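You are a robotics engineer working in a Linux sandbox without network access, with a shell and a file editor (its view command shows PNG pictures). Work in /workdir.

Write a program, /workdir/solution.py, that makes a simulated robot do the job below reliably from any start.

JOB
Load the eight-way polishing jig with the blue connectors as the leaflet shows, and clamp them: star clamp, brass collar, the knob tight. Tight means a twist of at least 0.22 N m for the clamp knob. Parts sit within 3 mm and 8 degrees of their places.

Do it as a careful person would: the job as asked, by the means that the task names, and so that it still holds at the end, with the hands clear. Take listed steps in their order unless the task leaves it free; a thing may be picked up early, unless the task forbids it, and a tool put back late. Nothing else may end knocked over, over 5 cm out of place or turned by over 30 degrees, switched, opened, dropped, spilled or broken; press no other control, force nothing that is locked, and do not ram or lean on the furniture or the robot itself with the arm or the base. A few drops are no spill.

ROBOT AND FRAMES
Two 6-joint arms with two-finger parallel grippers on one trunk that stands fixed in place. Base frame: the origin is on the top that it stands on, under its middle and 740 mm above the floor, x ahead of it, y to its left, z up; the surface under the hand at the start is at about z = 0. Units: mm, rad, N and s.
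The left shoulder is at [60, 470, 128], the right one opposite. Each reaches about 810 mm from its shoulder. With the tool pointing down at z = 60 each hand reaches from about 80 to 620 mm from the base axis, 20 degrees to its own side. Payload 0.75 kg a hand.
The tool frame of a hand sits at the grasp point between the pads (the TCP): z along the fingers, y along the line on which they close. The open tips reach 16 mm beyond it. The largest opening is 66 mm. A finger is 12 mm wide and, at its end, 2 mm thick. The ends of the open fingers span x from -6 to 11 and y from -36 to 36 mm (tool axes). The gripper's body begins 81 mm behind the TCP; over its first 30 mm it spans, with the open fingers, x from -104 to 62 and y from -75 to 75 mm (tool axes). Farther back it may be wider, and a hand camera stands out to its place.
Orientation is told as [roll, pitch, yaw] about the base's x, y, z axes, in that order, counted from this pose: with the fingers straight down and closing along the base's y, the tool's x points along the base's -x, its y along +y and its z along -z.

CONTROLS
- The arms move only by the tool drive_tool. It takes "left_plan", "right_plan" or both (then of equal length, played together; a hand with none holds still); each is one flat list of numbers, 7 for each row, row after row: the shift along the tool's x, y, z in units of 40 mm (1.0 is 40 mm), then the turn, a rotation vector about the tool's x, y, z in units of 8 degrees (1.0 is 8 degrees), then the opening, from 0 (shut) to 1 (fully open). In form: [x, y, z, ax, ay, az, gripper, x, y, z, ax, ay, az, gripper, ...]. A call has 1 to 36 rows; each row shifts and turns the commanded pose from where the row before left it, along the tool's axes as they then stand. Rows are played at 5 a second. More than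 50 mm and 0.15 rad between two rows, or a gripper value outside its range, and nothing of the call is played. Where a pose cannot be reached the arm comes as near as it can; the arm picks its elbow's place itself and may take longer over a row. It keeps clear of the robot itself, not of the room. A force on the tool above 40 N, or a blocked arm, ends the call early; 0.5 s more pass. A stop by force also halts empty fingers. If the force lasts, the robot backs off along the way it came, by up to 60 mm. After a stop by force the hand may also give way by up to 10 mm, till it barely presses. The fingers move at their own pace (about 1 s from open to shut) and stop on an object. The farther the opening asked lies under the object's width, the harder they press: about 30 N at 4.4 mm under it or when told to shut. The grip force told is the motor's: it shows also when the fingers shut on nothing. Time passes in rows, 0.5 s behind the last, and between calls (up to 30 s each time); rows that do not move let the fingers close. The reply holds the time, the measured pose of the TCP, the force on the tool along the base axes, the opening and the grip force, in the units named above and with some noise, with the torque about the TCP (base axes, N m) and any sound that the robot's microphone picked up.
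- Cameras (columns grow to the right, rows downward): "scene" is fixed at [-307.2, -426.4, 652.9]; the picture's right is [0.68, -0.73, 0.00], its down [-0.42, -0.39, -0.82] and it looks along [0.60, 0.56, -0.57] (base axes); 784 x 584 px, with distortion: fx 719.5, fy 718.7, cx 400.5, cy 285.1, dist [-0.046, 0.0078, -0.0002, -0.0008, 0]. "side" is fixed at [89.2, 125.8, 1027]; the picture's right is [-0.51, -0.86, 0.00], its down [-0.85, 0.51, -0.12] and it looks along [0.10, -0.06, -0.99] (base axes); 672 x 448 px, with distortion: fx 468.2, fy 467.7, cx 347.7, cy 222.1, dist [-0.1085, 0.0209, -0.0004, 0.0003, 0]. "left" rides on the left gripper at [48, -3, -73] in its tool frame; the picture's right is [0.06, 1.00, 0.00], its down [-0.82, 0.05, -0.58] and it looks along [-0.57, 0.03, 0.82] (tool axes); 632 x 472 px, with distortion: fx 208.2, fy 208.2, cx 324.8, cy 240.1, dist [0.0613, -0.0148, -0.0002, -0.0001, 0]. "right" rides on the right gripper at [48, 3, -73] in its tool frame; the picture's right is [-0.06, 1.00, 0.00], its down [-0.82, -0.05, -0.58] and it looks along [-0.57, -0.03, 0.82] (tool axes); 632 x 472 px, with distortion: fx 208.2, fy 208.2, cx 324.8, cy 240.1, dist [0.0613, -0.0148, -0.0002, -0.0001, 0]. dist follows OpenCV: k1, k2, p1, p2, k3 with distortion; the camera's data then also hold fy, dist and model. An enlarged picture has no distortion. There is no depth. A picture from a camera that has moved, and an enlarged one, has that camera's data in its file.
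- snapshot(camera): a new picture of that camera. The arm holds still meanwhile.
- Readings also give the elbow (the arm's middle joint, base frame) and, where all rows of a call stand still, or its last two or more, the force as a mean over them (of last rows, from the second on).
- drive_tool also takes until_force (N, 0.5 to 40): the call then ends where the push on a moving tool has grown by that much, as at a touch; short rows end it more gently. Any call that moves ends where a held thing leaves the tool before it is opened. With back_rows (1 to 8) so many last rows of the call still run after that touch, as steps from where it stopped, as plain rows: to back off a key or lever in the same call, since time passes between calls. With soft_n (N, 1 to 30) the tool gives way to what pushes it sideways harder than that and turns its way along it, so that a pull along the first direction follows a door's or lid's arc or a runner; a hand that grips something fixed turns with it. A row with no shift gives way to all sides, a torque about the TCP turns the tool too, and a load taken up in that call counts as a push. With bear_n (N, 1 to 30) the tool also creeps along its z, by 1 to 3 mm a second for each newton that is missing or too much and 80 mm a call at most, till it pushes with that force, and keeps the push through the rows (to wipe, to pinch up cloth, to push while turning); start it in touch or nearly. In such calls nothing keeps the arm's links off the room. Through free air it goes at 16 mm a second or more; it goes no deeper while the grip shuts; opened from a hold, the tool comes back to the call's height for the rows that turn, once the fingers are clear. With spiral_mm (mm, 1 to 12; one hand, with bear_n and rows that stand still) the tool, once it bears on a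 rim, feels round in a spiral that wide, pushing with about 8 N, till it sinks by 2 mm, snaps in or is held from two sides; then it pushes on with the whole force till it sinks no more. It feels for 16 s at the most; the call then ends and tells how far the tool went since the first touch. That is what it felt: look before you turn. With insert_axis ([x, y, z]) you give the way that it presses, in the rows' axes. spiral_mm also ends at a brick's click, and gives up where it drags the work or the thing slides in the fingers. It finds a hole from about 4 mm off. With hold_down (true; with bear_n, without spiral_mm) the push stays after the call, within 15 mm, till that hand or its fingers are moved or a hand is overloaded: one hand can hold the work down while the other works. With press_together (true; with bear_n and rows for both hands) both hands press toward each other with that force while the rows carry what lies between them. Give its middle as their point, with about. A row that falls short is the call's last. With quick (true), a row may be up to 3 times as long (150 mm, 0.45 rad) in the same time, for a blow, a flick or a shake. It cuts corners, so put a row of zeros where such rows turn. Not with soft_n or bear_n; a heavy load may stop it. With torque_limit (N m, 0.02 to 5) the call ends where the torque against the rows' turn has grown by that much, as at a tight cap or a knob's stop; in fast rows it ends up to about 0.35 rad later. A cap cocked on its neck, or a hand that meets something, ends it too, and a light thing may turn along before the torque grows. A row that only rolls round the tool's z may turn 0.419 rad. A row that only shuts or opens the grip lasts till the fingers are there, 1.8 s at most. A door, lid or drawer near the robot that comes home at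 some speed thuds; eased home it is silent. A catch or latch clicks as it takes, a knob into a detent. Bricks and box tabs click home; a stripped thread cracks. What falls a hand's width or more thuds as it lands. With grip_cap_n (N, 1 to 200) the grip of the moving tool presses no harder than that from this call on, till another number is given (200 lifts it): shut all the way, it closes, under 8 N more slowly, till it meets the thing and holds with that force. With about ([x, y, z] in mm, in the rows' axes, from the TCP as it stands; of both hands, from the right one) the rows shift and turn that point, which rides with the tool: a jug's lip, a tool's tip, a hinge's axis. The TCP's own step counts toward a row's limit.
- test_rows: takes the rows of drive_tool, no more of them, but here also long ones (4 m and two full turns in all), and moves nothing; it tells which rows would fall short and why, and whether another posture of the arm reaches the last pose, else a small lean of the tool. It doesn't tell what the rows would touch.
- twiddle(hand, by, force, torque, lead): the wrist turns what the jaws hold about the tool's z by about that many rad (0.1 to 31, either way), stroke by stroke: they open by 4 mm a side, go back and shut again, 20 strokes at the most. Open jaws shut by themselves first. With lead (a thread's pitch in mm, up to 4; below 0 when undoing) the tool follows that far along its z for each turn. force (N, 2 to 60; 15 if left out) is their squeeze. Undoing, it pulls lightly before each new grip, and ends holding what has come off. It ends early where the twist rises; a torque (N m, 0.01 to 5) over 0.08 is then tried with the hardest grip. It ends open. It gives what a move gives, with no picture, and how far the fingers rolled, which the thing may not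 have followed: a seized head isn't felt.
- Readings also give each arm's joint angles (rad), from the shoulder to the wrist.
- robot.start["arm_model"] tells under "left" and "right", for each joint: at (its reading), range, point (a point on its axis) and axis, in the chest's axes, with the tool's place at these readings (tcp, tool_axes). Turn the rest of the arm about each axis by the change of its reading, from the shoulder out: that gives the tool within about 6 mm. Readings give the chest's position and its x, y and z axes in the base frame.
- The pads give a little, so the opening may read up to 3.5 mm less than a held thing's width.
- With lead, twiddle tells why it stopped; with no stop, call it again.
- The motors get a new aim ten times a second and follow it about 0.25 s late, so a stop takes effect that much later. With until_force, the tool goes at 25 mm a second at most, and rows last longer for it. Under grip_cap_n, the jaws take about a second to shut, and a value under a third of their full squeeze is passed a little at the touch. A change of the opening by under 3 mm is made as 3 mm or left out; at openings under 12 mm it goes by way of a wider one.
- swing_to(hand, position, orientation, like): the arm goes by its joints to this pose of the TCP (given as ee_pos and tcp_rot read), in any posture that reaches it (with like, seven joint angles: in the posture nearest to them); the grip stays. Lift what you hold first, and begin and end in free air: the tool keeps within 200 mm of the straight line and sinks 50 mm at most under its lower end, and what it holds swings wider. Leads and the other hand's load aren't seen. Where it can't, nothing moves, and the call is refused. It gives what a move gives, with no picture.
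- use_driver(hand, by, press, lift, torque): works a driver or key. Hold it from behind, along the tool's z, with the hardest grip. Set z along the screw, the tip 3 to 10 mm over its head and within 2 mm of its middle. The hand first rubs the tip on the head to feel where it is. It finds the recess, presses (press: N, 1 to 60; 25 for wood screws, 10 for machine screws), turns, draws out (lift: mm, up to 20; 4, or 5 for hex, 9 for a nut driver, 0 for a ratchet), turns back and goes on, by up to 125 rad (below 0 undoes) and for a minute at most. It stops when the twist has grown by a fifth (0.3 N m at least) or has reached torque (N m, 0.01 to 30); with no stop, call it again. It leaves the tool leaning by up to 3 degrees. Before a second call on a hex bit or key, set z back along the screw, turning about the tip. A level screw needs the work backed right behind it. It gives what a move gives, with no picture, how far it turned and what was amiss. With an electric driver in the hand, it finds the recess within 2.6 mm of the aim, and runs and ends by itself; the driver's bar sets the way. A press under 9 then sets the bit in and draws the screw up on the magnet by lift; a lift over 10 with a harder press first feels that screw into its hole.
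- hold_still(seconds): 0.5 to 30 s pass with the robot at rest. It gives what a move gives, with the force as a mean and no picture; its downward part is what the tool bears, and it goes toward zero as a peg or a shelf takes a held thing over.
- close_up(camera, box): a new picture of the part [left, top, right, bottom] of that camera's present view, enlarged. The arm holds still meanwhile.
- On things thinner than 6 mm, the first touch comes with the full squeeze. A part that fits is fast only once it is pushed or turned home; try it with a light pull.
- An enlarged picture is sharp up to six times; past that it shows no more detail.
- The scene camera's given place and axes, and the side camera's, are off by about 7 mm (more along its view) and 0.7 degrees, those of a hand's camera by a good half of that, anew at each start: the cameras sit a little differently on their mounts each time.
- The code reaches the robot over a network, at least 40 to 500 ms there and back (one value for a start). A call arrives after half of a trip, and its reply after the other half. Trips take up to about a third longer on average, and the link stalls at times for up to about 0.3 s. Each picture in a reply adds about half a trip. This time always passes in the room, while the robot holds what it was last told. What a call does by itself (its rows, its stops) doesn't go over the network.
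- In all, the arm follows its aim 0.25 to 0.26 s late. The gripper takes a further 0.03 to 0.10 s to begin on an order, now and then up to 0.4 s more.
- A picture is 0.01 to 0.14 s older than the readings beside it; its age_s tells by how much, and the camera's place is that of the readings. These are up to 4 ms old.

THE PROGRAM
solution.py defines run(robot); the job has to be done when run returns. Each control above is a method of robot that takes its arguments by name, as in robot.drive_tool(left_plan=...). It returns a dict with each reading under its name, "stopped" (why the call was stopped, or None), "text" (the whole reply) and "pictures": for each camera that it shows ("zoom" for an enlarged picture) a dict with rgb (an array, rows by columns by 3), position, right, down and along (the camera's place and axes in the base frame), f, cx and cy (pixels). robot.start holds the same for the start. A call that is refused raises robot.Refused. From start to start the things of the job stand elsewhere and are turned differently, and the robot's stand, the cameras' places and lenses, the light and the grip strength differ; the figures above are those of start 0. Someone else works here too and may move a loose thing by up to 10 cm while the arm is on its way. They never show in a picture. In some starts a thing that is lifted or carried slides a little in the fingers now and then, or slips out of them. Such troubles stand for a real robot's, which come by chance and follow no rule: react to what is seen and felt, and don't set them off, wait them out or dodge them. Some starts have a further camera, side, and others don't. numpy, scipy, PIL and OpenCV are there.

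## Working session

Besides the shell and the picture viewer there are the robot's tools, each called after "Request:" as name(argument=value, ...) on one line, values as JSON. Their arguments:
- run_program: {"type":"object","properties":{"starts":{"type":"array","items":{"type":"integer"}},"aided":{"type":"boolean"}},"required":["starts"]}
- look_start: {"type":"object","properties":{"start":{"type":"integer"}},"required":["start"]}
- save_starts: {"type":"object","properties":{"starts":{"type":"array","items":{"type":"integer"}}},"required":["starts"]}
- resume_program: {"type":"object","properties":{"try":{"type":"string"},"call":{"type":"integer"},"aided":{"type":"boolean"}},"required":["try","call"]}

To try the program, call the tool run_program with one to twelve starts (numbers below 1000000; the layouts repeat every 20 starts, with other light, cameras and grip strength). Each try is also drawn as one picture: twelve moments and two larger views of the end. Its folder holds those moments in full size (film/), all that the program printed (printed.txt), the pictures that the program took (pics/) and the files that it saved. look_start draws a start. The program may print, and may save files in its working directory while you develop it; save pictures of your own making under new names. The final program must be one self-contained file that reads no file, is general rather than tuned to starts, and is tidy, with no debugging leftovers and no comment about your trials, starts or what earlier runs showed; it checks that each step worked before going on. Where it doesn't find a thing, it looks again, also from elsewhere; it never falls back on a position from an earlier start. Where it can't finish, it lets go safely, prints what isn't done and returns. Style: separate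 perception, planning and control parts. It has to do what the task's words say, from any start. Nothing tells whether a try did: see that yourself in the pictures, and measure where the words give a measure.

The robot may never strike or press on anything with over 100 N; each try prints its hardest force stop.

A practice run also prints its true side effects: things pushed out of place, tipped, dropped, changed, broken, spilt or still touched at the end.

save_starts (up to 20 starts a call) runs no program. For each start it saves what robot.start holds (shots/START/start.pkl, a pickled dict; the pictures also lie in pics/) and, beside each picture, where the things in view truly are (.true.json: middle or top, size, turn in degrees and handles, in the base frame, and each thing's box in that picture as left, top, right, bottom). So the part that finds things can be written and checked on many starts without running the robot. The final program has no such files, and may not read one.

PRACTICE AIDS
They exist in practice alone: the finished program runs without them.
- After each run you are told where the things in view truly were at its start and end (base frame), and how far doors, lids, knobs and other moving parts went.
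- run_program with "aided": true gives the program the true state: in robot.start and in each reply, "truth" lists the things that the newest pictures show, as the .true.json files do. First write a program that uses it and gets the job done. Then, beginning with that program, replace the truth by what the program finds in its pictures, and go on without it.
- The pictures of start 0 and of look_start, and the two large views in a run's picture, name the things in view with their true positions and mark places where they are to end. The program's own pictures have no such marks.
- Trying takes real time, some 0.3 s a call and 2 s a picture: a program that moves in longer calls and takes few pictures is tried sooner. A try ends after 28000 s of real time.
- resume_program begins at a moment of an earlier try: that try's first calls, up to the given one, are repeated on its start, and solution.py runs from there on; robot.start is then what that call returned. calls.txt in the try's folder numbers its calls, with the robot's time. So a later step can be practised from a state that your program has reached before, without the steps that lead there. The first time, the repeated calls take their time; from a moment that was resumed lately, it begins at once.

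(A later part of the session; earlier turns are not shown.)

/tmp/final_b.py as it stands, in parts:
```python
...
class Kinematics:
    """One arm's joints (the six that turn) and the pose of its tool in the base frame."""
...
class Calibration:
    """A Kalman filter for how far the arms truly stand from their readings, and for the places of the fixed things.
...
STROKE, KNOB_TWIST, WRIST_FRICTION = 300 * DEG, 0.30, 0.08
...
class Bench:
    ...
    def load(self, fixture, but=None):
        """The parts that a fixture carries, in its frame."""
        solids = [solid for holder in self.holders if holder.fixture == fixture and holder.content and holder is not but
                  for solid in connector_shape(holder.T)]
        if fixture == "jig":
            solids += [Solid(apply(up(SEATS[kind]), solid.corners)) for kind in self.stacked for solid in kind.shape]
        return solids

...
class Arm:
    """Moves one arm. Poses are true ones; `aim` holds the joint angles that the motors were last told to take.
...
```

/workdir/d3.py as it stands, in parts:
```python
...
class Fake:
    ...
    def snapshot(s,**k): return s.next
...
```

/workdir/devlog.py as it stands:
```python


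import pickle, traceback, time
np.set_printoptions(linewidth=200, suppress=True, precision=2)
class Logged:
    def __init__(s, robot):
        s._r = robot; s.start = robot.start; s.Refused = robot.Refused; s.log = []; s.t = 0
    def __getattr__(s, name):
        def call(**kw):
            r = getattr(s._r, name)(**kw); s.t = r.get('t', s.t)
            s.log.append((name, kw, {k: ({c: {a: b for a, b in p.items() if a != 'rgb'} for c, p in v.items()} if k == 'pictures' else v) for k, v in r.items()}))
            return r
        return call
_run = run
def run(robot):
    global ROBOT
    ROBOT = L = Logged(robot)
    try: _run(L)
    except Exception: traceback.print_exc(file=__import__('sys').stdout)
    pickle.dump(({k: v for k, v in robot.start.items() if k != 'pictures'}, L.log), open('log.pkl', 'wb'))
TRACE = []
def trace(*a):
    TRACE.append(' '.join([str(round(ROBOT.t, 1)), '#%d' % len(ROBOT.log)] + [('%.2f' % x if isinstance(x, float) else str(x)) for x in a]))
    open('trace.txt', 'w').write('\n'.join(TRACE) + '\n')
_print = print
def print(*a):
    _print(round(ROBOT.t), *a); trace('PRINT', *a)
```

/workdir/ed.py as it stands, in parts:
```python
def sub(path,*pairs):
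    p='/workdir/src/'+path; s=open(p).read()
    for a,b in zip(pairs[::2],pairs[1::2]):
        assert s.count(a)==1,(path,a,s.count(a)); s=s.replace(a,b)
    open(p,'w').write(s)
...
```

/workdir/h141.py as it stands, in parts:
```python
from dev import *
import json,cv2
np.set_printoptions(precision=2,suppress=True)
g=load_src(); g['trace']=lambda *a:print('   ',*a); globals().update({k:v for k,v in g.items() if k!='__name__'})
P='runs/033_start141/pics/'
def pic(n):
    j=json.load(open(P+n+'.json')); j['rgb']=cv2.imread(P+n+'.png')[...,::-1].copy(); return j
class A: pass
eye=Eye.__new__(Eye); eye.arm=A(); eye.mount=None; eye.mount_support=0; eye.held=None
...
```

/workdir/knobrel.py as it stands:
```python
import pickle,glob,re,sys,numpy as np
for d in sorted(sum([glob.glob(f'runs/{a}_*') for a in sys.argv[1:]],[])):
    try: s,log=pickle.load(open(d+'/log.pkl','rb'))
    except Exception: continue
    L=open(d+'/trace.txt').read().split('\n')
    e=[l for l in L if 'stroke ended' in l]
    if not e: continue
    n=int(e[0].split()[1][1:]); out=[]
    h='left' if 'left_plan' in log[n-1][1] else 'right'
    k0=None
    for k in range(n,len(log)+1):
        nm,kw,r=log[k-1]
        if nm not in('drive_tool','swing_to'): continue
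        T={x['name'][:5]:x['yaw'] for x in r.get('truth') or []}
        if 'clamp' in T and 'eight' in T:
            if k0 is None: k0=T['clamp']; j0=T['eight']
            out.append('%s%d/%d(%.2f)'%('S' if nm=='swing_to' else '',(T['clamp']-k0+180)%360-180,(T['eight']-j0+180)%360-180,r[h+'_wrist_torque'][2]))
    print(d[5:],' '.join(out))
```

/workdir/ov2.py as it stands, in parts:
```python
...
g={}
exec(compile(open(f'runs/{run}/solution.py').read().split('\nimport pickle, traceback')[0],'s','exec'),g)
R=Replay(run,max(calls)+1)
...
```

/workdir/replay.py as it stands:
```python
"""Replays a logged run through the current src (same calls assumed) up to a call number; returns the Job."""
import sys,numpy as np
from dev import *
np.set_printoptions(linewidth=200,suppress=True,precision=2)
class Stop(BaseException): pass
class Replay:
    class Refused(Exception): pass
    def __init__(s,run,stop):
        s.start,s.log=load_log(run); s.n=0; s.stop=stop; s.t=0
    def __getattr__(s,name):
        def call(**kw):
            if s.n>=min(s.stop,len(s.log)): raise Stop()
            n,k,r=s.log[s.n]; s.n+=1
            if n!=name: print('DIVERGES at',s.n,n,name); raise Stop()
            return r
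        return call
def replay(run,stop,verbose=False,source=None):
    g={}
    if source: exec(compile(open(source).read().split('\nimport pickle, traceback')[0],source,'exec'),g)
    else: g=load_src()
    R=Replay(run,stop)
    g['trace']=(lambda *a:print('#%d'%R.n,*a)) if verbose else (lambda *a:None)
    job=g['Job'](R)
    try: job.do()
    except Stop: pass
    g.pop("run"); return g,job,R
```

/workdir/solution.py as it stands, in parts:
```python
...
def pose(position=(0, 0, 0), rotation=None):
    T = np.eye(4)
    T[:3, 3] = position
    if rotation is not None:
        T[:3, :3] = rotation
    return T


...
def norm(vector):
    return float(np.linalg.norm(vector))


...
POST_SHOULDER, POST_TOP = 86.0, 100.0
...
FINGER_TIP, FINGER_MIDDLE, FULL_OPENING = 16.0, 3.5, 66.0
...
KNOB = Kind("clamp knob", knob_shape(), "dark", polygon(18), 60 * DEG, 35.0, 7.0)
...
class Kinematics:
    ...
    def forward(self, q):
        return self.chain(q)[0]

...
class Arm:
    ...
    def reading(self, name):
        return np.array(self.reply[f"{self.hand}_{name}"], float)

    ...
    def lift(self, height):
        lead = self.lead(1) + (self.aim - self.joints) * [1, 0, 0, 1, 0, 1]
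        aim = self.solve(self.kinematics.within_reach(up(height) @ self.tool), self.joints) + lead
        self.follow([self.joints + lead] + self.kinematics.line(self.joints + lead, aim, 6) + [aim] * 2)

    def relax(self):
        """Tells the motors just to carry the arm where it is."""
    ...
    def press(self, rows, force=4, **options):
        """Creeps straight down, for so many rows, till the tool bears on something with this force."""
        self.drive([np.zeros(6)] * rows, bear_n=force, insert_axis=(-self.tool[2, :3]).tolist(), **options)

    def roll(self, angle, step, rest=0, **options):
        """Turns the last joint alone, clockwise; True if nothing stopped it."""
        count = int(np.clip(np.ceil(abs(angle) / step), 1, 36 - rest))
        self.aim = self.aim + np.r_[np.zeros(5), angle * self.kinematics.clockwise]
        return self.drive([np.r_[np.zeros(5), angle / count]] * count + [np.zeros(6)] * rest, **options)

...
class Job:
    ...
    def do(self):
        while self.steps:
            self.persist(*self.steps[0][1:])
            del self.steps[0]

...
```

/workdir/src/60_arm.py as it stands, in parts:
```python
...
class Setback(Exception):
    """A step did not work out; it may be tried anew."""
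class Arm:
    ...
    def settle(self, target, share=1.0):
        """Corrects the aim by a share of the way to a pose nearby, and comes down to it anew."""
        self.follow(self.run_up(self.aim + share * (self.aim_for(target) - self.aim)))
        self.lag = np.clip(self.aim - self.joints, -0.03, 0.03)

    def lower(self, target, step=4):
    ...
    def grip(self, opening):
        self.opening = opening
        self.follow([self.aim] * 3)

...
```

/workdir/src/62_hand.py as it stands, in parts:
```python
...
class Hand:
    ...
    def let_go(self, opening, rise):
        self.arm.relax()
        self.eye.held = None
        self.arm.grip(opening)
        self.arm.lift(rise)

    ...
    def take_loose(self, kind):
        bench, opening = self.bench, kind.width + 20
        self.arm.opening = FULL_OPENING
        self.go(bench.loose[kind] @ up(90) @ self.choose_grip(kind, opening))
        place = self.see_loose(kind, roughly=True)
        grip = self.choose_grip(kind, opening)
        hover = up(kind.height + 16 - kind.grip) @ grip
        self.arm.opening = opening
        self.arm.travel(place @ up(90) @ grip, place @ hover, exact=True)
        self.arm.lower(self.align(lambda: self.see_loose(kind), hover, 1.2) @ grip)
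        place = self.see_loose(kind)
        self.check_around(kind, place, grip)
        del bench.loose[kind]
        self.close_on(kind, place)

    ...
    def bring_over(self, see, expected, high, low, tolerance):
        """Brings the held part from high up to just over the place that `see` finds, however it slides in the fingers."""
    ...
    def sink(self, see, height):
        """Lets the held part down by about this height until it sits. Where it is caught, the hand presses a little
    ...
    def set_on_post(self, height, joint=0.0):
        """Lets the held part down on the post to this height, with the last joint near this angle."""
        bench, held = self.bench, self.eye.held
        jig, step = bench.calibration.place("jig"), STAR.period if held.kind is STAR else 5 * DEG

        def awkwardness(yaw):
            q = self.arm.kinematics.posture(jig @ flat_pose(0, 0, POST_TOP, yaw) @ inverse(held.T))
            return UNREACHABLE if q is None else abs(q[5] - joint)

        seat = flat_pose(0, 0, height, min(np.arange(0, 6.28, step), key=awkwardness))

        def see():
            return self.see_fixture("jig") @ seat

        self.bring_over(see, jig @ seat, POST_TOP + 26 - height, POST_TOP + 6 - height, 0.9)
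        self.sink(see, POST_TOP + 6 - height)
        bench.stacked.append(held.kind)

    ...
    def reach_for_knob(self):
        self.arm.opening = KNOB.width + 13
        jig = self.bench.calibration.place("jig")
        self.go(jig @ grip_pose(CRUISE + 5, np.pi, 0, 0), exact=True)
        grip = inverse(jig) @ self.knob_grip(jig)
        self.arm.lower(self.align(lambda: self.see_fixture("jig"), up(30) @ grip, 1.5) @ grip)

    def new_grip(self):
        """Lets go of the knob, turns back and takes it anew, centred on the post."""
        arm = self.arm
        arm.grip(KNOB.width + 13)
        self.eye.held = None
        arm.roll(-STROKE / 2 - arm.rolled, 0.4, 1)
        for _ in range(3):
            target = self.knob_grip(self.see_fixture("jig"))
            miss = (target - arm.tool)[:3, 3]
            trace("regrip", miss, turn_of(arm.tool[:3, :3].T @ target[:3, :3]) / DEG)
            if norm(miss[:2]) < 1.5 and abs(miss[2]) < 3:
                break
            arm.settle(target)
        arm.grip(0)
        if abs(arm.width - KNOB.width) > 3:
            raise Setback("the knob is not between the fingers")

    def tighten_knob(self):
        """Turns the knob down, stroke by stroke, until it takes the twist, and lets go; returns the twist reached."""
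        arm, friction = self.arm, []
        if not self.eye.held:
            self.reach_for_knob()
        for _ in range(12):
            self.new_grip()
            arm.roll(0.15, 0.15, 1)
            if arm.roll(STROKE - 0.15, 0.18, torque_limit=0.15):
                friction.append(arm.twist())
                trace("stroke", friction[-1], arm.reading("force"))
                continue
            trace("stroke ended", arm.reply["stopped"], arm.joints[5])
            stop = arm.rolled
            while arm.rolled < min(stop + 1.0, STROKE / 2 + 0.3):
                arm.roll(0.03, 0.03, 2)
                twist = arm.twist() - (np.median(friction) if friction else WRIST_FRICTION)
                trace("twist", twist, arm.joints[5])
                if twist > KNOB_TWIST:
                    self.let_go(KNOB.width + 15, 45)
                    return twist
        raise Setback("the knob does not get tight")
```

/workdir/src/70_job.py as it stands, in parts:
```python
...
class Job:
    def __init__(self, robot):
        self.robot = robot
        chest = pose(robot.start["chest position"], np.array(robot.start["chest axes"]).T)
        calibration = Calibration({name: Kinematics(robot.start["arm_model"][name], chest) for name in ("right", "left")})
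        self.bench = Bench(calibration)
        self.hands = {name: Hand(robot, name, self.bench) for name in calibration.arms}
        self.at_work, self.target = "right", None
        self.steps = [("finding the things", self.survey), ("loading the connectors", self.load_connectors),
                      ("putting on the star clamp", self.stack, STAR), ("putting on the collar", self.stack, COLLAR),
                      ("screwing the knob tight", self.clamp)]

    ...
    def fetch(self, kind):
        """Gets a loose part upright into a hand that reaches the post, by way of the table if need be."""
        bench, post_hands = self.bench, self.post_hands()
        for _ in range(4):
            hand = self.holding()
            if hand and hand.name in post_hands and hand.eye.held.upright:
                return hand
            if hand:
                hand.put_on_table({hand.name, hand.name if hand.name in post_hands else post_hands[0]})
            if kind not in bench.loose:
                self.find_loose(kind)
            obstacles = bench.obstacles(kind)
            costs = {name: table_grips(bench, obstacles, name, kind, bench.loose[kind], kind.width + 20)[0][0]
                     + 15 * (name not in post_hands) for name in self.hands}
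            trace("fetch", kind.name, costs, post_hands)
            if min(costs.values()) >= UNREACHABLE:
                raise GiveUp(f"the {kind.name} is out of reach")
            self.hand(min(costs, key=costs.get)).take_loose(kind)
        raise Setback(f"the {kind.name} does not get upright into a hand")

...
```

```bash
cd /workdir && cat > lagz.py <<'E'
import sys,numpy as np
from replay import *
for run in sys.argv[1:]:
    g={}
    exec(compile(open(f'runs/{run}/solution.py').read().split('\nimport pickle, traceback')[0],'s','exec'),g)
    R=Replay(run,10**6); g['trace']=lambda *a:None; g['print']=lambda *a:None
    o=g['Arm'].settle; Z=[]
    def settle(s,*a):
        o(s,*a); Z.append((s.kinematics.forward(s.joints)-s.kinematics.forward(s.aim))[2,3])
    g['Arm'].settle=settle
    job=g['Job'](R)
    try: job.do()
    except Stop: pass
    except Exception as e: print(repr(e))
    print(run,R.n,len(Z),np.percentile(Z,[0,10,50,90,100]).round(1))
E
python3 lagz.py 028_start80 028_start85 029_start106 028_start93 > /tmp/b1.txt 2>&1 & python3 lagz.py 028_start99 028_start90 029_start100 028_start87 > /tmp/b2.txt 2>&1; wait; cat /tmp/b1.txt /tmp/b2.txt
```

```text
028_start80 464 45 [-8.4 -5.  -2.9  4.2  7.5]
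028_start85 532 62 [-11.6  -5.9  -2.4   0.7   4.1]
029_start106 507 50 [-6.6 -4.5 -1.5  0.6  3.8]
028_start93 453 36 [-9.1 -4.4 -0.9  4.7  7.2]
028_start99 470 42 [-6.2 -4.8 -2.9  3.9  5. ]
028_start90 483 47 [-7.5 -6.  -3.2  5.2  6.9]
029_start100 527 68 [-9.3 -7.3 -3.2  3.2  5.8]
028_start87 533 67 [-6.4 -5.  -2.5  2.7  6.6]
```

```bash
cd /workdir && python3 - <<'E'
from ed import *
sub('60_arm.py','''        self.lag = np.clip(self.aim - self.joints, -0.03, 0.03)
''','''        if (self.kinematics.forward(self.joints) - self.kinematics.forward(self.aim))[2, 3] > 12:
            raise Setback(f"the {self.hand} hand rests on something")
        self.lag = np.clip(self.aim - self.joints, -0.03, 0.03)
''')
sub('62_hand.py','''        self.bring_over(see, jig @ seat, POST_TOP + 26 - height, POST_TOP + 6 - height, 0.9)
        self.sink(see, POST_TOP + 6 - height)
''','''        # The knob catches on the thread at a touch, so it hovers higher.
        hover = POST_TOP + (13 if held.kind is KNOB else 6) - height
        self.bring_over(see, jig @ seat, hover + 20, hover, 0.9)
        self.sink(see, hover)
''',
'''        self.arm.opening = KNOB.width + 13
''','''        self.arm.opening = FULL_OPENING
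''',
'''        arm.grip(KNOB.width + 13)
''','''        arm.grip(FULL_OPENING)
''',
'''norm(miss[:2]) < 1.5 and abs(miss[2]) < 3:''','''norm(miss[:2]) < 1.5 and -3 < miss[2] < 5:''',
'''self.let_go(KNOB.width + 15, 45)''','''self.let_go(FULL_OPENING, 45)''')
E
grep -n "CRUISE\|STROKE =\|KNOB_TWIST =" src/54_plan.py | head; sh build.sh; sed -n '/def grip(self, opening)/,+4p' src/60_arm.py
```

```text
9:CRUISE = 130.0
1918 solution.py
    def grip(self, opening):
        self.opening = opening
        self.follow([self.aim] * 3)

    def press(self, rows, force=4, **options):
```

Request:
run_program(starts=[141,131], aided=true)

```text
start 141: the program ran to its end; ended at 893 s after 542 calls; force stops 0; side effects: none; picture: runs/034_start141/film.png
truly, at the start (base frame, mm): unpolished connector middle [190.0, 279.0, 36.0], turned -90.0 degrees; unpolished connector middle [190.0, 247.0, 36.0], turned -90.0 degrees; unpolished connector middle [190.0, 183.0, 36.0], turned -90.0 degrees; unpolished connector middle [190.0, 151.0, 36.0], turned -90.0 degrees; unpolished connector middle [190.0, -151.0, 36.0], turned -90.0 degrees; unpolished connector middle [190.0, -215.0, 36.0], turned -90.0 degrees; unpolished connector middle [190.0, -247.0, 36.0], turned -90.0 degrees; unpolished connector middle [190.0, -279.0, 36.0], turned -90.0 degrees; star clamp middle [44.0, 319.0, 17.0], turned 122.0 degrees; brass collar middle [263.0, -235.0, 6.0], turned -140.0 degrees; clamp knob middle [309.0, -172.0, 10.0], turned -51.0 degrees; leaflet middle [538.0, -72.0, 133.0], turned -96.0 degrees; eight-way polishing jig middle [255.0, 0.0, 56.0], turned -90.0 degrees; unpolished connector middle [190.0, -183.0, 36.0], turned -90.0 degrees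; unpolished connector middle [190.0, 215.0, 36.0], turned -90.0 degrees; scrap tray middle [260.0, -460.0, 18.0], turned -90.0 degrees
truly, at the end (base frame, mm): unpolished connector middle [230.0, 26.0, 48.0], turned 43.0 degrees; unpolished connector middle [282.0, 24.0, 48.0], turned 133.0 degrees; unpolished connector middle [257.0, 36.0, 48.0], turned 178.0 degrees; unpolished connector middle [219.0, 2.0, 48.0], turned -92.0 degrees; unpolished connector middle [229.0, -24.0, 48.0], turned -47.0 degrees; unpolished connector middle [254.0, -36.0, 48.0], turned -2.0 degrees; unpolished connector middle [280.0, -26.0, 48.0], turned 43.0 degrees; unpolished connector middle [291.0, -1.0, 48.0], turned 88.0 degrees; star clamp middle [255.0, 0.0, 63.0], turned 133.0 degrees; brass collar middle [255.0, 0.0, 86.0], turned -108.0 degrees; clamp knob middle [255.0, 0.0, 102.0], turned 96.0 degrees; brass thumb nut middle [255.0, -600.0, 53.0], turned -90.0 degrees; scrap tray middle [260.0, -460.0, 18.0], turned -90.0 degrees; guide pulley middle [255.0, -642.0, 23.0], turned -90.0 degrees; bridge bar middle [255.0, -700.0, 41.0], turned -90.0 degrees; capstan roller middle [255.0, -700.0, 23.0], turned -90.0 degrees
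652 Setback: the clamp knob is no longer where it was
883 The knob took a twist of 0.34 N m.
883 Done: eight connectors loaded; star clamp, collar and knob on; the knob tight.

start 131: the program ran to its end; ended at 800 s after 504 calls; force stops 0; side effects: none; picture: runs/034_start131/film.png
truly, at the start (base frame, mm): unpolished connector middle [240.0, 279.0, 36.0], turned -90.0 degrees; unpolished connector middle [240.0, 247.0, 36.0], turned -90.0 degrees; unpolished connector middle [240.0, 183.0, 36.0], turned -90.0 degrees; unpolished connector middle [240.0, 151.0, 36.0], turned -90.0 degrees; unpolished connector middle [240.0, -151.0, 36.0], turned -90.0 degrees; unpolished connector middle [240.0, -215.0, 36.0], turned -90.0 degrees; unpolished connector middle [240.0, -247.0, 36.0], turned -90.0 degrees; unpolished connector middle [240.0, -279.0, 36.0], turned -90.0 degrees; star clamp middle [128.0, 235.0, 17.0], turned 54.0 degrees; brass collar middle [418.0, 23.0, 6.0], turned -42.0 degrees; clamp knob middle [353.0, 107.0, 10.0], turned -43.0 degrees; eight-way polishing jig middle [305.0, 0.0, 56.0], turned -90.0 degrees; unpolished connector middle [240.0, -183.0, 36.0], turned -90.0 degrees; unpolished connector middle [240.0, 215.0, 36.0], turned -90.0 degrees; leaflet middle [595.0, 8.0, 133.0], turned -100.0 degrees; scrap tray middle [310.0, -460.0, 18.0], turned -90.0 degrees
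truly, at the end (base frame, mm): unpolished connector middle [341.0, -1.0, 48.0], turned -91.0 degrees; unpolished connector middle [280.0, 26.0, 48.0], turned -136.0 degrees; unpolished connector middle [331.0, 25.0, 48.0], turned 134.0 degrees; unpolished connector middle [306.0, 36.0, 48.0], turned 178.0 degrees; unpolished connector middle [269.0, 1.0, 48.0], turned -91.0 degrees; unpolished connector middle [279.0, -24.0, 48.0], turned 133.0 degrees; unpolished connector middle [305.0, -36.0, 48.0], turned -1.0 degrees; unpolished connector middle [330.0, -26.0, 48.0], turned 43.0 degrees; star clamp middle [305.0, 0.0, 63.0], turned 43.0 degrees; brass collar middle [305.0, -1.0, 86.0], turned 10.0 degrees; clamp knob middle [305.0, 0.0, 102.0], turned 138.0 degrees; brass thumb nut middle [305.0, -600.0, 53.0], turned -90.0 degrees; scrap tray middle [310.0, -460.0, 18.0], turned -90.0 degrees; guide pulley middle [305.0, -642.0, 23.0], turned -90.0 degrees; bridge bar middle [305.0, -700.0, 41.0], turned -90.0 degrees; capstan roller middle [305.0, -700.0, 23.0], turned -90.0 degrees
792 The knob took a twist of 0.34 N m.
792 Done: eight connectors loaded; star clamp, collar and knob on; the knob tight.
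```

```bash
cd /workdir; for s in 141 131; do echo == $s; tail -62 runs/034_start$s/trace.txt | grep -v "sight" | cut -c1-130; done; python3 knobrel.py 034
```

```text
== 141
693.3 #433 align [-0.86  0.41  0.88] [ 0.23  0.1  -0.17]
695.8 #435 align [ 0.55 -0.24  1.81] [0.26 0.17 0.43]
695.8 #436 held clamp knob 0.56 98 [ 0.79  1.44  1.42 -0.    0.    0.  ]
695.8 #436   slid 0.70 0.66 [ 0.77  1.44  1.41 -0.01  0.01  0.  ]
699.9 #438 foot [-1.79 -2.13  0.54] [-0.39  0.56  0.17] [-1.  -1.1  4.2]
709.9 #439 first stroke None [ 5.  13.2  8.3]
716.6 #443 regrip [ 0.1  -3.23 -4.68] [ 0.05 -0.4  -0.  ]
719.0 #445 regrip [ 1.77 -1.89 -9.63] [-0.58 -0.94  0.  ]
721.5 #447 regrip [0.43 0.13 0.99] [0.07 0.14 0.  ]
733.6 #452 stroke 0.01 [0.5 3.1 3.3]
738.9 #455 regrip [-1.37  2.09  5.31] [0.3  0.48 0.  ]
741.4 #457 regrip [ 1.42 -1.35 -5.22] [-0.43 -0.6   0.  ]
743.8 #459 regrip [-0.64 -0.01 -0.16] [0.12 0.11 0.  ]
755.7 #464 stroke 0.04 [-1.4 -4.6  0.8]
761.4 #467 regrip [-1.72  1.01  4.69] [0.53 0.48 0.  ]
763.9 #469 regrip [ 2.26 -1.36 -5.02] [-0.43 -0.34  0.  ]
766.2 #471 regrip [-0.45  0.92  1.51] [ 0.01 -0.09 -0.  ]
778.3 #476 stroke 0.03 [ 0.3 -0.3  3.9]
784.1 #479 regrip [-2.07  2.43  4.76] [0.37 0.48 0.  ]
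786.6 #481 regrip [ 0.85 -1.94 -3.53] [-0.34 -0.43  0.  ]
789.0 #483 regrip [-0.07 -1.81  1.11] [0.17 0.06 0.  ]
802.9 #489 stroke 0.05 [3.3 7.7 7.4]
809.1 #492 regrip [-0.25  2.64  3.6 ] [0.11 0.28 0.  ]
811.5 #494 regrip [ 1.43 -0.85 -5.55] [-0.31 -0.3   0.  ]
814.0 #496 regrip [-0.14  0.71  1.79] [0.12 0.12 0.  ]
825.9 #501 stroke 0.06 [-5.  -9.3 -0.8]
831.6 #504 regrip [-2.03  1.4   4.54] [0.25 0.28 0.  ]
834.0 #506 regrip [ 1.3  -0.71 -3.93] [-0.3  -0.36  0.  ]
836.4 #508 regrip [ 0.15 -0.9   0.  ] [-0.03  0.07 -0.  ]
848.2 #513 stroke 0.07 [ -5.2 -13.2   0. ]
854.2 #516 regrip [-0.34  0.93  3.48] [0.36 0.44 0.  ]
859.0 #519 stroke ended stopped in row 4 (right hand): the torque grew by the amount asked; the commanded pose is now the measured
862.5 #522 twist 0.01 -1.91
866.1 #525 twist 0.17 -1.90
869.8 #528 twist 0.24 -1.87
873.4 #531 twist 0.25 -1.85
876.9 #534 twist 0.34 -1.82
883.0 #539 sits clamp knob 0.82 162 [ 1.16 -0.61  1.74] [-0.08 -0.09  5.91]
883.0 #539 PRINT The knob took a twist of 0.34 N m.
883.0 #539 PRINT Done: eight connectors loaded; star clamp, collar and knob on; the knob tight.
== 131
590.2 #386 loose clamp knob False 0.69 46 [353.25 110.5    2.05  -0.     0.    -0.22]
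590.2 #386 align [ 0.46 -0.84  0.49] [ 0.03 -0.23 -0.74]
593.2 #388 loose clamp knob False 0.50 40 [353.48 109.97   1.39   0.     0.    -0.23]
593.2 #388 around clamp knob [ 1.32 -0.63  1.62]
597.4 #391 held clamp knob 0.60 121 [-0.17 -0.06  0.37  0.    0.01  0.  ]
606.5 #394 held clamp knob 0.40 81 [-0.   -0.2   0.07  0.    0.    0.  ]
606.5 #394   slid 0.53 0.52 [-0.01 -0.2   0.08  0.    0.   -0.  ]
606.5 #395 align [ 0.23 -0.41  1.78] [0.19 0.2  0.16]
609.8 #397 align [-0.93  0.43 -0.41] [ 0.07  0.28 -0.1 ]
612.2 #399 align [ 0.97 -0.45  3.22] [-0.09 -0.15 -0.02]
614.6 #401 align [-0.17  0.66 -0.92] [ 0.13 -0.28 -0.05]
614.6 #402 held clamp knob 0.41 82 [ 0.03 -0.25  0.    0.01  0.01  0.  ]
614.6 #402   slid 0.52 0.51 [ 0.04 -0.27 -0.02  0.01  0.01  0.  ]
619.1 #404 foot [-0.96  0.98  0.43] [ 0.67  0.4  -0.02] [-2.2  2.9  3.7]
627.2 #405 first stroke None [-2.9  3.8  2.1]
633.4 #409 regrip [ 1.04 -0.53 -6.85] [ 0.35 -0.16 -0.  ]
635.9 #411 regrip [ 0.52  1.26 -9.06] [-0.49 -1.07  0.  ]
638.4 #413 regrip [ 0.2   0.44 -1.41] [-0.07  0.03 -0.  ]
650.5 #418 stroke 0.07 [ 1.2 -2.9  5.6]
655.9 #421 regrip [-0.58 -1.71  3.87] [0.36 0.73 0.  ]
658.3 #423 regrip [ 0.82  2.12 -4.5 ] [-0.22 -0.93  0.  ]
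661.0 #425 regrip [-0.36 -1.78  3.16] [0.03 0.54 0.  ]
674.8 #431 stroke 0.06 [-3.4  7.   0.3]
680.2 #434 regrip [-0.27  0.31  0.64] [0.11 0.16 0.  ]
692.0 #439 stroke 0.06 [ 1.9 -3.   3.2]
697.4 #442 regrip [0.26 0.55 2.1 ] [0.2  0.11 0.  ]
709.2 #447 stroke 0.07 [ 3.6 -7.9  3.9]
714.5 #450 regrip [-0.02 -0.36  4.08] [0.3  0.37 0.  ]
726.4 #455 stroke 0.06 [ 1.4 -2.3  1.3]
731.7 #458 regrip [ 0.02 -0.59  4.71] [0.33 0.5  0.  ]
743.8 #463 stroke 0.14 [  5.8 -12.6   3.8]
749.1 #466 regrip [-0.73  0.44  3.92] [0.14 0.35 0.  ]
754.1 #469 stroke ended stopped in row 5 (left hand): the torque grew by the amount asked; the commanded pose is now the measured 
757.6 #472 twist -0.01 1.83
761.2 #475 twist 0.15 1.80
764.7 #478 twist 0.16 1.78
768.3 #481 twist 0.21 1.75
771.9 #484 twist 0.27 1.72
775.4 #487 twist 0.26 1.70
779.0 #490 twist 0.29 1.67
782.6 #493 twist 0.29 1.64
786.2 #496 twist 0.34 1.61
791.6 #501 sits clamp knob 0.75 151 [-1.03 -0.98  1.23] [ -0.08   0.08 -11.89]
791.6 #501 PRINT The knob took a twist of 0.34 N m.
791.6 #501 PRINT Done: eight connectors loaded; star clamp, collar and knob on; the knob tight.
034_start131 0/0(-0.24) 0/0(0.07) 0/0(0.25) -2/0(0.25) -3/0(0.34) -5/0(0.38) -6/0(0.40) -7/0(0.43) -9/0(0.44) -10/0(0.48) S-11/0(0.07) -11/0(0.01) -11/0(0.02) S-11/0(0.04) -11/0(0.07)
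034_start141 0/0(-0.33) 1/0(0.06) 0/0(0.24) -1/0(0.29) -2/0(0.34) -3/0(0.42) S-4/0(0.00) -4/0(0.02) -4/0(-0.01) S-4/0(0.01) -4/0(-0.02)
```

```bash
cd /workdir && cat build.sh; cat > hook_cap.py <<'E'

def run(robot):
    job = Job(robot)
    arm = job.hands["right"].arm
    arm.opening = 0
    arm.reply = robot.hold_still(seconds=0.5)
    def knob():
        r = robot.snapshot(camera="scene")
        T = {x["name"][:5]: x for x in r["truth"]}
        return np.array(T["clamp"]["centre"]), T["clamp"]["tilt"], T["eight"]["centre"], T["eight"]["tilt"]
    arm.relax()
    for off in (7, 5.5, 4.5, 3.8, 3):
        for _ in range(3):
            c = knob()[0]
            arm.settle(pose(np.array([255 + off * 0.7, off * 0.7, 122]) - c) @ arm.tool, 0.8)
        print("off", off, "hover", knob())
        arm.press(10)
        print("   pressed", knob(), arm.reading("force"))
        arm.roll(0.8, 0.15, torque_limit=0.2)
        print("   rolled", knob(), arm.reading("force"))
        arm.relax()
        arm.lift(4)
        k = knob()
        print("   lifted", k, arm.reading("force"))
        if k[2][2] > 56.5 or k[0][2] < 110.5:
            break
        arm.lift(14)
        arm.roll(-0.8, 0.15)
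E
sh build.sh hook_cap.py; tail -5 solution.py
```

```text
#!/bin/sh
# sh build.sh        -> dev build (trace + log);  sh build.sh final -> clean build
cd /workdir
if [ "$1" = final ]; then cat src/*.py | grep -v '^ *trace(' > solution.py; else cat src/*.py $@ devlog.py > solution.py; fi
python3 -m py_compile solution.py && wc -l solution.py
1946 solution.py
    TRACE.append(' '.join([str(round(ROBOT.t, 1)), '#%d' % len(ROBOT.log)] + [('%.2f' % x if isinstance(x, float) else str(x)) for x in a]))
    open('trace.txt', 'w').write('\n'.join(TRACE) + '\n')
_print = print
def print(*a):
    _print(round(ROBOT.t), *a); trace('PRINT', *a)
```

```bash
cd /workdir; grep -n "^def run" solution.py; sed -n '433,439p' runs/034_start141/calls.txt
```

```text
1884:def run(robot):
1893:def run(robot):
1934:def run(robot):
433 693.5 s snapshot
434 695.8 s drive_tool
435 695.9 s snapshot
436 696.3 s close_up
437 699.9 s drive_tool
438 700.1 s snapshot
439 709.9 s drive_tool
```

Request:
resume_program(try="034_start141", call=436, aided=true)

```text
start 141: the program ran to its end; ended at 696 s after 0 calls; force stops 0; side effects: pj knob is still touched; picture: runs/035_start141/film.png
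truly, at the start (base frame, mm): unpolished connector middle [190.0, 279.0, 36.0], turned -90.0 degrees; unpolished connector middle [190.0, 247.0, 36.0], turned -90.0 degrees; unpolished connector middle [190.0, 183.0, 36.0], turned -90.0 degrees; unpolished connector middle [190.0, 151.0, 36.0], turned -90.0 degrees; unpolished connector middle [190.0, -151.0, 36.0], turned -90.0 degrees; unpolished connector middle [190.0, -215.0, 36.0], turned -90.0 degrees; unpolished connector middle [190.0, -247.0, 36.0], turned -90.0 degrees; unpolished connector middle [190.0, -279.0, 36.0], turned -90.0 degrees; star clamp middle [44.0, 319.0, 17.0], turned 122.0 degrees; brass collar middle [263.0, -235.0, 6.0], turned -140.0 degrees; clamp knob middle [309.0, -172.0, 10.0], turned -51.0 degrees; leaflet middle [538.0, -72.0, 133.0], turned -96.0 degrees; eight-way polishing jig middle [255.0, 0.0, 56.0], turned -90.0 degrees; unpolished connector middle [190.0, -183.0, 36.0], turned -90.0 degrees; unpolished connector middle [190.0, 215.0, 36.0], turned -90.0 degrees; scrap tray middle [260.0, -460.0, 18.0], turned -90.0 degrees
truly, at the end (base frame, mm): unpolished connector middle [229.0, 26.0, 48.0], turned 46.0 degrees; unpolished connector middle [280.0, 26.0, 48.0], turned 135.0 degrees; unpolished connector middle [254.0, 36.0, 48.0], turned -180.0 degrees; unpolished connector middle [219.0, 0.0, 48.0], turned -90.0 degrees; unpolished connector middle [230.0, -25.0, 48.0], turned -45.0 degrees; unpolished connector middle [255.0, -35.0, 48.0], turned 1.0 degrees; unpolished connector middle [281.0, -25.0, 48.0], turned 45.0 degrees; unpolished connector middle [291.0, 1.0, 48.0], turned 90.0 degrees; star clamp middle [255.0, 0.0, 63.0], turned 136.0 degrees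; brass collar middle [255.0, 0.0, 86.0], turned -113.0 degrees; clamp knob middle [253.0, 0.0, 120.0], turned 66.0 degrees; eight-way polishing jig middle [255.0, 0.0, 56.0], turned -90.0 degrees; unpolished connector middle [190.0, -183.0, 36.0], turned -90.0 degrees; unpolished connector middle [190.0, 215.0, 36.0], turned -90.0 degrees; leaflet middle [538.0, -72.0, 133.0], turned -96.0 degrees
Traceback (most recent call last):
  File "solution.py", line 1937, in run
    try: _run(L)
         ~~~~^^^
  File "solution.py", line 1894, in run
    job = Job(robot)
  File "solution.py", line 1629, in __init__
    self.hands = {name: Hand(robot, name, self.bench) for name in calibration.arms}
                        ~~~~^^^^^^^^^^^^^^^^^^^^^^^^^
  File "solution.py", line 1265, in __init__
    self.eye = Eye(self.arm)
               ~~~^^^^^^^^^^
  File "solution.py", line 676, in __init__
    self.lens = View(self.robot.start["pictures"][self.hand])
                     ~~~~~~~~~~~~~~~~~~~~~~~~~~~~^^^^^^^^^^^
KeyError: 'right'
```

```bash
cd /workdir && python3 - <<'E'
s=open('hook_cap.py').read()
s=s.replace('''    job = Job(robot)
    arm = job.hands["right"].arm
''','''    chest = pose(robot.start["chest position"], np.array(robot.start["chest axes"]).T)
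    arm = Arm(robot, "right", Calibration({name: Kinematics(MODEL[name], chest) for name in ("right", "left")}))
''').replace('robot.start["chest position"]','CP').replace('robot.start["chest axes"]','CA')
import pickle
st,log=pickle.load(open('runs/034_start141/log.pkl','rb'))
import json,numpy as np
enc=lambda o:json.dumps(o,default=lambda a:np.asarray(a).tolist())
s='\nimport json\nMODEL=json.loads(%r)\nCP=%s\nCA=%s\nJ0=%s\n'%(enc(st['arm_model']),enc(st['chest position']),enc(st['chest axes']),'None')+s
s=s.replace('    chest = pose(','    robot.start.update(robot.hold_still(seconds=0.5))\n    chest = pose(')
open('hook_cap.py','w').write(s)
E
sh build.sh hook_cap.py; cat devlog.py | head -32
```

```text
1953 solution.py


import pickle, traceback, time
np.set_printoptions(linewidth=200, suppress=True, precision=2)
class Logged:
    def __init__(s, robot):
        s._r = robot; s.start = robot.start; s.Refused = robot.Refused; s.log = []; s.t = 0
    def __getattr__(s, name):
        def call(**kw):
            r = getattr(s._r, name)(**kw); s.t = r.get('t', s.t)
            s.log.append((name, kw, {k: ({c: {a: b for a, b in p.items() if a != 'rgb'} for c, p in v.items()} if k == 'pictures' else v) for k, v in r.items()}))
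            return r
        return call
_run = run
def run(robot):
    global ROBOT
    ROBOT = L = Logged(robot)
    try: _run(L)
    except Exception: traceback.print_exc(file=__import__('sys').stdout)
    pickle.dump(({k: v for k, v in robot.start.items() if k != 'pictures'}, L.log), open('log.pkl', 'wb'))
TRACE = []
def trace(*a):
    TRACE.append(' '.join([str(round(ROBOT.t, 1)), '#%d' % len(ROBOT.log)] + [('%.2f' % x if isinstance(x, float) else str(x)) for x in a]))
    open('trace.txt', 'w').write('\n'.join(TRACE) + '\n')
_print = print
def print(*a):
    _print(round(ROBOT.t), *a); trace('PRINT', *a)
```

Request:
resume_program(try="034_start141", call=436, aided=true)

```text
start 141: the program ran to its end; ended at 793 s after 83 calls; force stops 0; side effects: pj knob is still touched; picture: runs/036_start141/film.png
truly, at the start (base frame, mm): unpolished connector middle [190.0, 279.0, 36.0], turned -90.0 degrees; unpolished connector middle [190.0, 247.0, 36.0], turned -90.0 degrees; unpolished connector middle [190.0, 183.0, 36.0], turned -90.0 degrees; unpolished connector middle [190.0, 151.0, 36.0], turned -90.0 degrees; unpolished connector middle [190.0, -151.0, 36.0], turned -90.0 degrees; unpolished connector middle [190.0, -215.0, 36.0], turned -90.0 degrees; unpolished connector middle [190.0, -247.0, 36.0], turned -90.0 degrees; unpolished connector middle [190.0, -279.0, 36.0], turned -90.0 degrees; star clamp middle [44.0, 319.0, 17.0], turned 122.0 degrees; brass collar middle [263.0, -235.0, 6.0], turned -140.0 degrees; clamp knob middle [309.0, -172.0, 10.0], turned -51.0 degrees; leaflet middle [538.0, -72.0, 133.0], turned -96.0 degrees; eight-way polishing jig middle [255.0, 0.0, 56.0], turned -90.0 degrees; unpolished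 connector middle [190.0, -183.0, 36.0], turned -90.0 degrees; unpolished connector middle [190.0, 215.0, 36.0], turned -90.0 degrees; scrap tray middle [260.0, -460.0, 18.0], turned -90.0 degrees
truly, at the end (base frame, mm): unpolished connector middle [229.0, 26.0, 48.0], turned 45.0 degrees; unpolished connector middle [280.0, 26.0, 48.0], turned 135.0 degrees; unpolished connector middle [254.0, 37.0, 48.0], turned -180.0 degrees; unpolished connector middle [219.0, 0.0, 48.0], turned -90.0 degrees; unpolished connector middle [229.0, -25.0, 48.0], turned -45.0 degrees; unpolished connector middle [255.0, -35.0, 48.0], turned 0.0 degrees; unpolished connector middle [280.0, -25.0, 48.0], turned 45.0 degrees; unpolished connector middle [291.0, 1.0, 48.0], turned 90.0 degrees; star clamp middle [255.0, 1.0, 63.0], turned 135.0 degrees; brass collar middle [255.0, 1.0, 86.0], turned -114.0 degrees; clamp knob middle [268.0, -3.0, 129.0], turned 72.0 degrees; eight-way polishing jig middle [255.0, 0.0, 56.0], turned -90.0 degrees; unpolished connector middle [190.0, -183.0, 36.0], turned -90.0 degrees; unpolished connector middle [190.0, 215.0, 36.0], turned -90.0 degrees; leaflet middle [538.0, -72.0, 133.0], turned -96.0 degrees
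707 off 7 hover (array([260.,   6., 124.]), 0, [255.0, 0.0, 56.0], 0)
710    pressed (array([261.,   6., 109.]), 6, [255.0, 0.0, 56.0], 0) [-3.7 -7.6  2.3]
712    rolled (array([265.,   5., 109.]), 7, [255.0, 0.0, 56.0], 0) [ -3.6 -10.8   2.6]
714    lifted (array([265.,   4., 114.]), 7, [255.0, 0.0, 56.0], 0) [ 0.2  3.4 -6.8]
725 off 5.5 hover (array([261.,   4., 123.]), 5, [255.0, 0.0, 56.0], 0)
728    pressed (array([262.,   5., 108.]), 16, [255.0, 0.0, 56.0], 0) [2.1 4.3 4.9]
730    rolled (array([267.,   3., 107.]), 27, [255.0, 0.0, 56.0], 0) [4.5 4.7 6.8]
733    lifted (array([267.,   3., 111.]), 28, [255.0, 0.0, 56.0], 0) [ 0.5  2.5 -6.9]
744 off 4.5 hover (array([259.,   4., 122.]), 25, [255.0, 0.0, 56.0], 0)
747    pressed (array([260.,   4., 106.]), 31, [255.0, 0.0, 56.0], 0) [1.  2.9 7.6]
749    rolled (array([266.,   5., 107.]), 40, [255.0, 0.0, 56.0], 0) [ 0.2 -6.1  4.5]
752    lifted (array([267.,   5., 112.]), 40, [255.0, 0.0, 56.0], 0) [ 2.2  4.7 -5.7]
763 off 3.8 hover (array([260.,   3., 124.]), 35, [255.0, 0.0, 56.0], 0)
766    pressed (array([261.,   3., 107.]), 37, [255.0, 0.0, 56.0], 0) [2.1 6.3 9.7]
768    rolled (array([267.,   6., 107.]), 48, [255.0, 0.0, 56.0], 0) [ 2.1 -4.2  4.2]
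770    lifted (array([267.,   5., 113.]), 48, [255.0, 0.0, 56.0], 0) [ 1.3  1.8 -6.7]
782 off 3 hover (array([259.,   3., 125.]), 42, [255.0, 0.0, 56.0], 0)
784    pressed (array([262.,   4., 107.]), 42, [255.0, 0.0, 56.0], 0) [2.  4.1 8.2]
787    rolled (array([267.,   7., 107.]), 48, [255.0, 0.0, 56.0], 0) [ 1.3 -1.7  6.6]
789    lifted (array([267.,   6., 112.]), 48, [255.0, 0.0, 56.0], 0) [-0.1  2.6 -6.8]
```

```bash
cd /workdir && python3 - <<'E'
s=open('hook_cap.py').read()
a=s.index('    for off in')
s=s[:a]+'''    for _ in range(4):
        c = knob()[0]
        arm.settle(pose(np.array([255 + OFF[0], OFF[1], 120]) - c) @ arm.tool, 0.7)
    print("hover", knob())
    arm.press(10)
    print("   pressed", knob(), arm.reading("force"))
    for _ in range(4):
        arm.roll(0.3, 0.15, torque_limit=0.2)
        print("   rolled", knob(), arm.reading("force"))
    arm.roll(STROKE - 1.2, 0.15, torque_limit=0.2)
    print("   rolled", knob(), arm.reading("force"))
    arm.relax()
    arm.grip(66)
    print("   open", knob())
OFF = (2.5, 2.5)
'''
open('hook_cap.py','w').write(s)
E
sh build.sh hook_cap.py
```

```text
1951 solution.py
```

Request:
resume_program(try="034_start141", call=436, aided=true)

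```text
start 141: the program ran to its end; ended at 727 s after 27 calls; force stops 0; side effects: none; picture: runs/037_start141/film.png
truly, at the start (base frame, mm): unpolished connector middle [190.0, 279.0, 36.0], turned -90.0 degrees; unpolished connector middle [190.0, 247.0, 36.0], turned -90.0 degrees; unpolished connector middle [190.0, 183.0, 36.0], turned -90.0 degrees; unpolished connector middle [190.0, 151.0, 36.0], turned -90.0 degrees; unpolished connector middle [190.0, -151.0, 36.0], turned -90.0 degrees; unpolished connector middle [190.0, -215.0, 36.0], turned -90.0 degrees; unpolished connector middle [190.0, -247.0, 36.0], turned -90.0 degrees; unpolished connector middle [190.0, -279.0, 36.0], turned -90.0 degrees; star clamp middle [44.0, 319.0, 17.0], turned 122.0 degrees; brass collar middle [263.0, -235.0, 6.0], turned -140.0 degrees; clamp knob middle [309.0, -172.0, 10.0], turned -51.0 degrees; leaflet middle [538.0, -72.0, 133.0], turned -96.0 degrees; eight-way polishing jig middle [255.0, 0.0, 56.0], turned -90.0 degrees; unpolished connector middle [190.0, -183.0, 36.0], turned -90.0 degrees; unpolished connector middle [190.0, 215.0, 36.0], turned -90.0 degrees; scrap tray middle [260.0, -460.0, 18.0], turned -90.0 degrees
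truly, at the end (base frame, mm): unpolished connector middle [229.0, 26.0, 48.0], turned 45.0 degrees; unpolished connector middle [280.0, 26.0, 48.0], turned 135.0 degrees; unpolished connector middle [254.0, 36.0, 48.0], turned -180.0 degrees; unpolished connector middle [219.0, 0.0, 48.0], turned -90.0 degrees; unpolished connector middle [229.0, -25.0, 48.0], turned -45.0 degrees; unpolished connector middle [255.0, -35.0, 48.0], turned 0.0 degrees; unpolished connector middle [281.0, -25.0, 48.0], turned 45.0 degrees; unpolished connector middle [291.0, 1.0, 48.0], turned 90.0 degrees; star clamp middle [255.0, 0.0, 63.0], turned 135.0 degrees; brass collar middle [255.0, 0.0, 86.0], turned -113.0 degrees; clamp knob middle [405.0, -199.0, 10.0], turned -22.0 degrees; eight-way polishing jig middle [255.0, 0.0, 56.0], turned -90.0 degrees; unpolished connector middle [190.0, -183.0, 36.0], turned -90.0 degrees; unpolished connector middle [190.0, 215.0, 36.0], turned -90.0 degrees; leaflet middle [538.0, -72.0, 133.0], turned -96.0 degrees
709 hover (array([257.,   3., 120.]), 0, [255.0, 0.0, 56.0], 0)
712    pressed (array([258.,   3., 110.]), 5, [255.0, 0.0, 56.0], 0) [-1.  -2.   3.2]
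713    rolled (array([260.,   3., 110.]), 7, [255.0, 0.0, 56.0], 0) [ 6.3 12.9 10.7]
715    rolled (array([261.,   2., 110.]), 8, [255.0, 0.0, 56.0], 0) [ 1.2 -0.9  5.4]
716    rolled (array([262.,   2., 110.]), 8, [255.0, 0.0, 56.0], 0) [ -2.3 -10.5   1. ]
717    rolled (array([264.,   3., 110.]), 8, [255.0, 0.0, 56.0], 0) [ 5.   7.4 11.3]
724    rolled (array([269.,  -5., 106.]), 1, [255.0, 0.0, 56.0], 0) [-0.5 -8.   1.5]
726    open (array([ 405., -199.,   10.]), 180, [255.0, 0.0, 56.0], 0)
```

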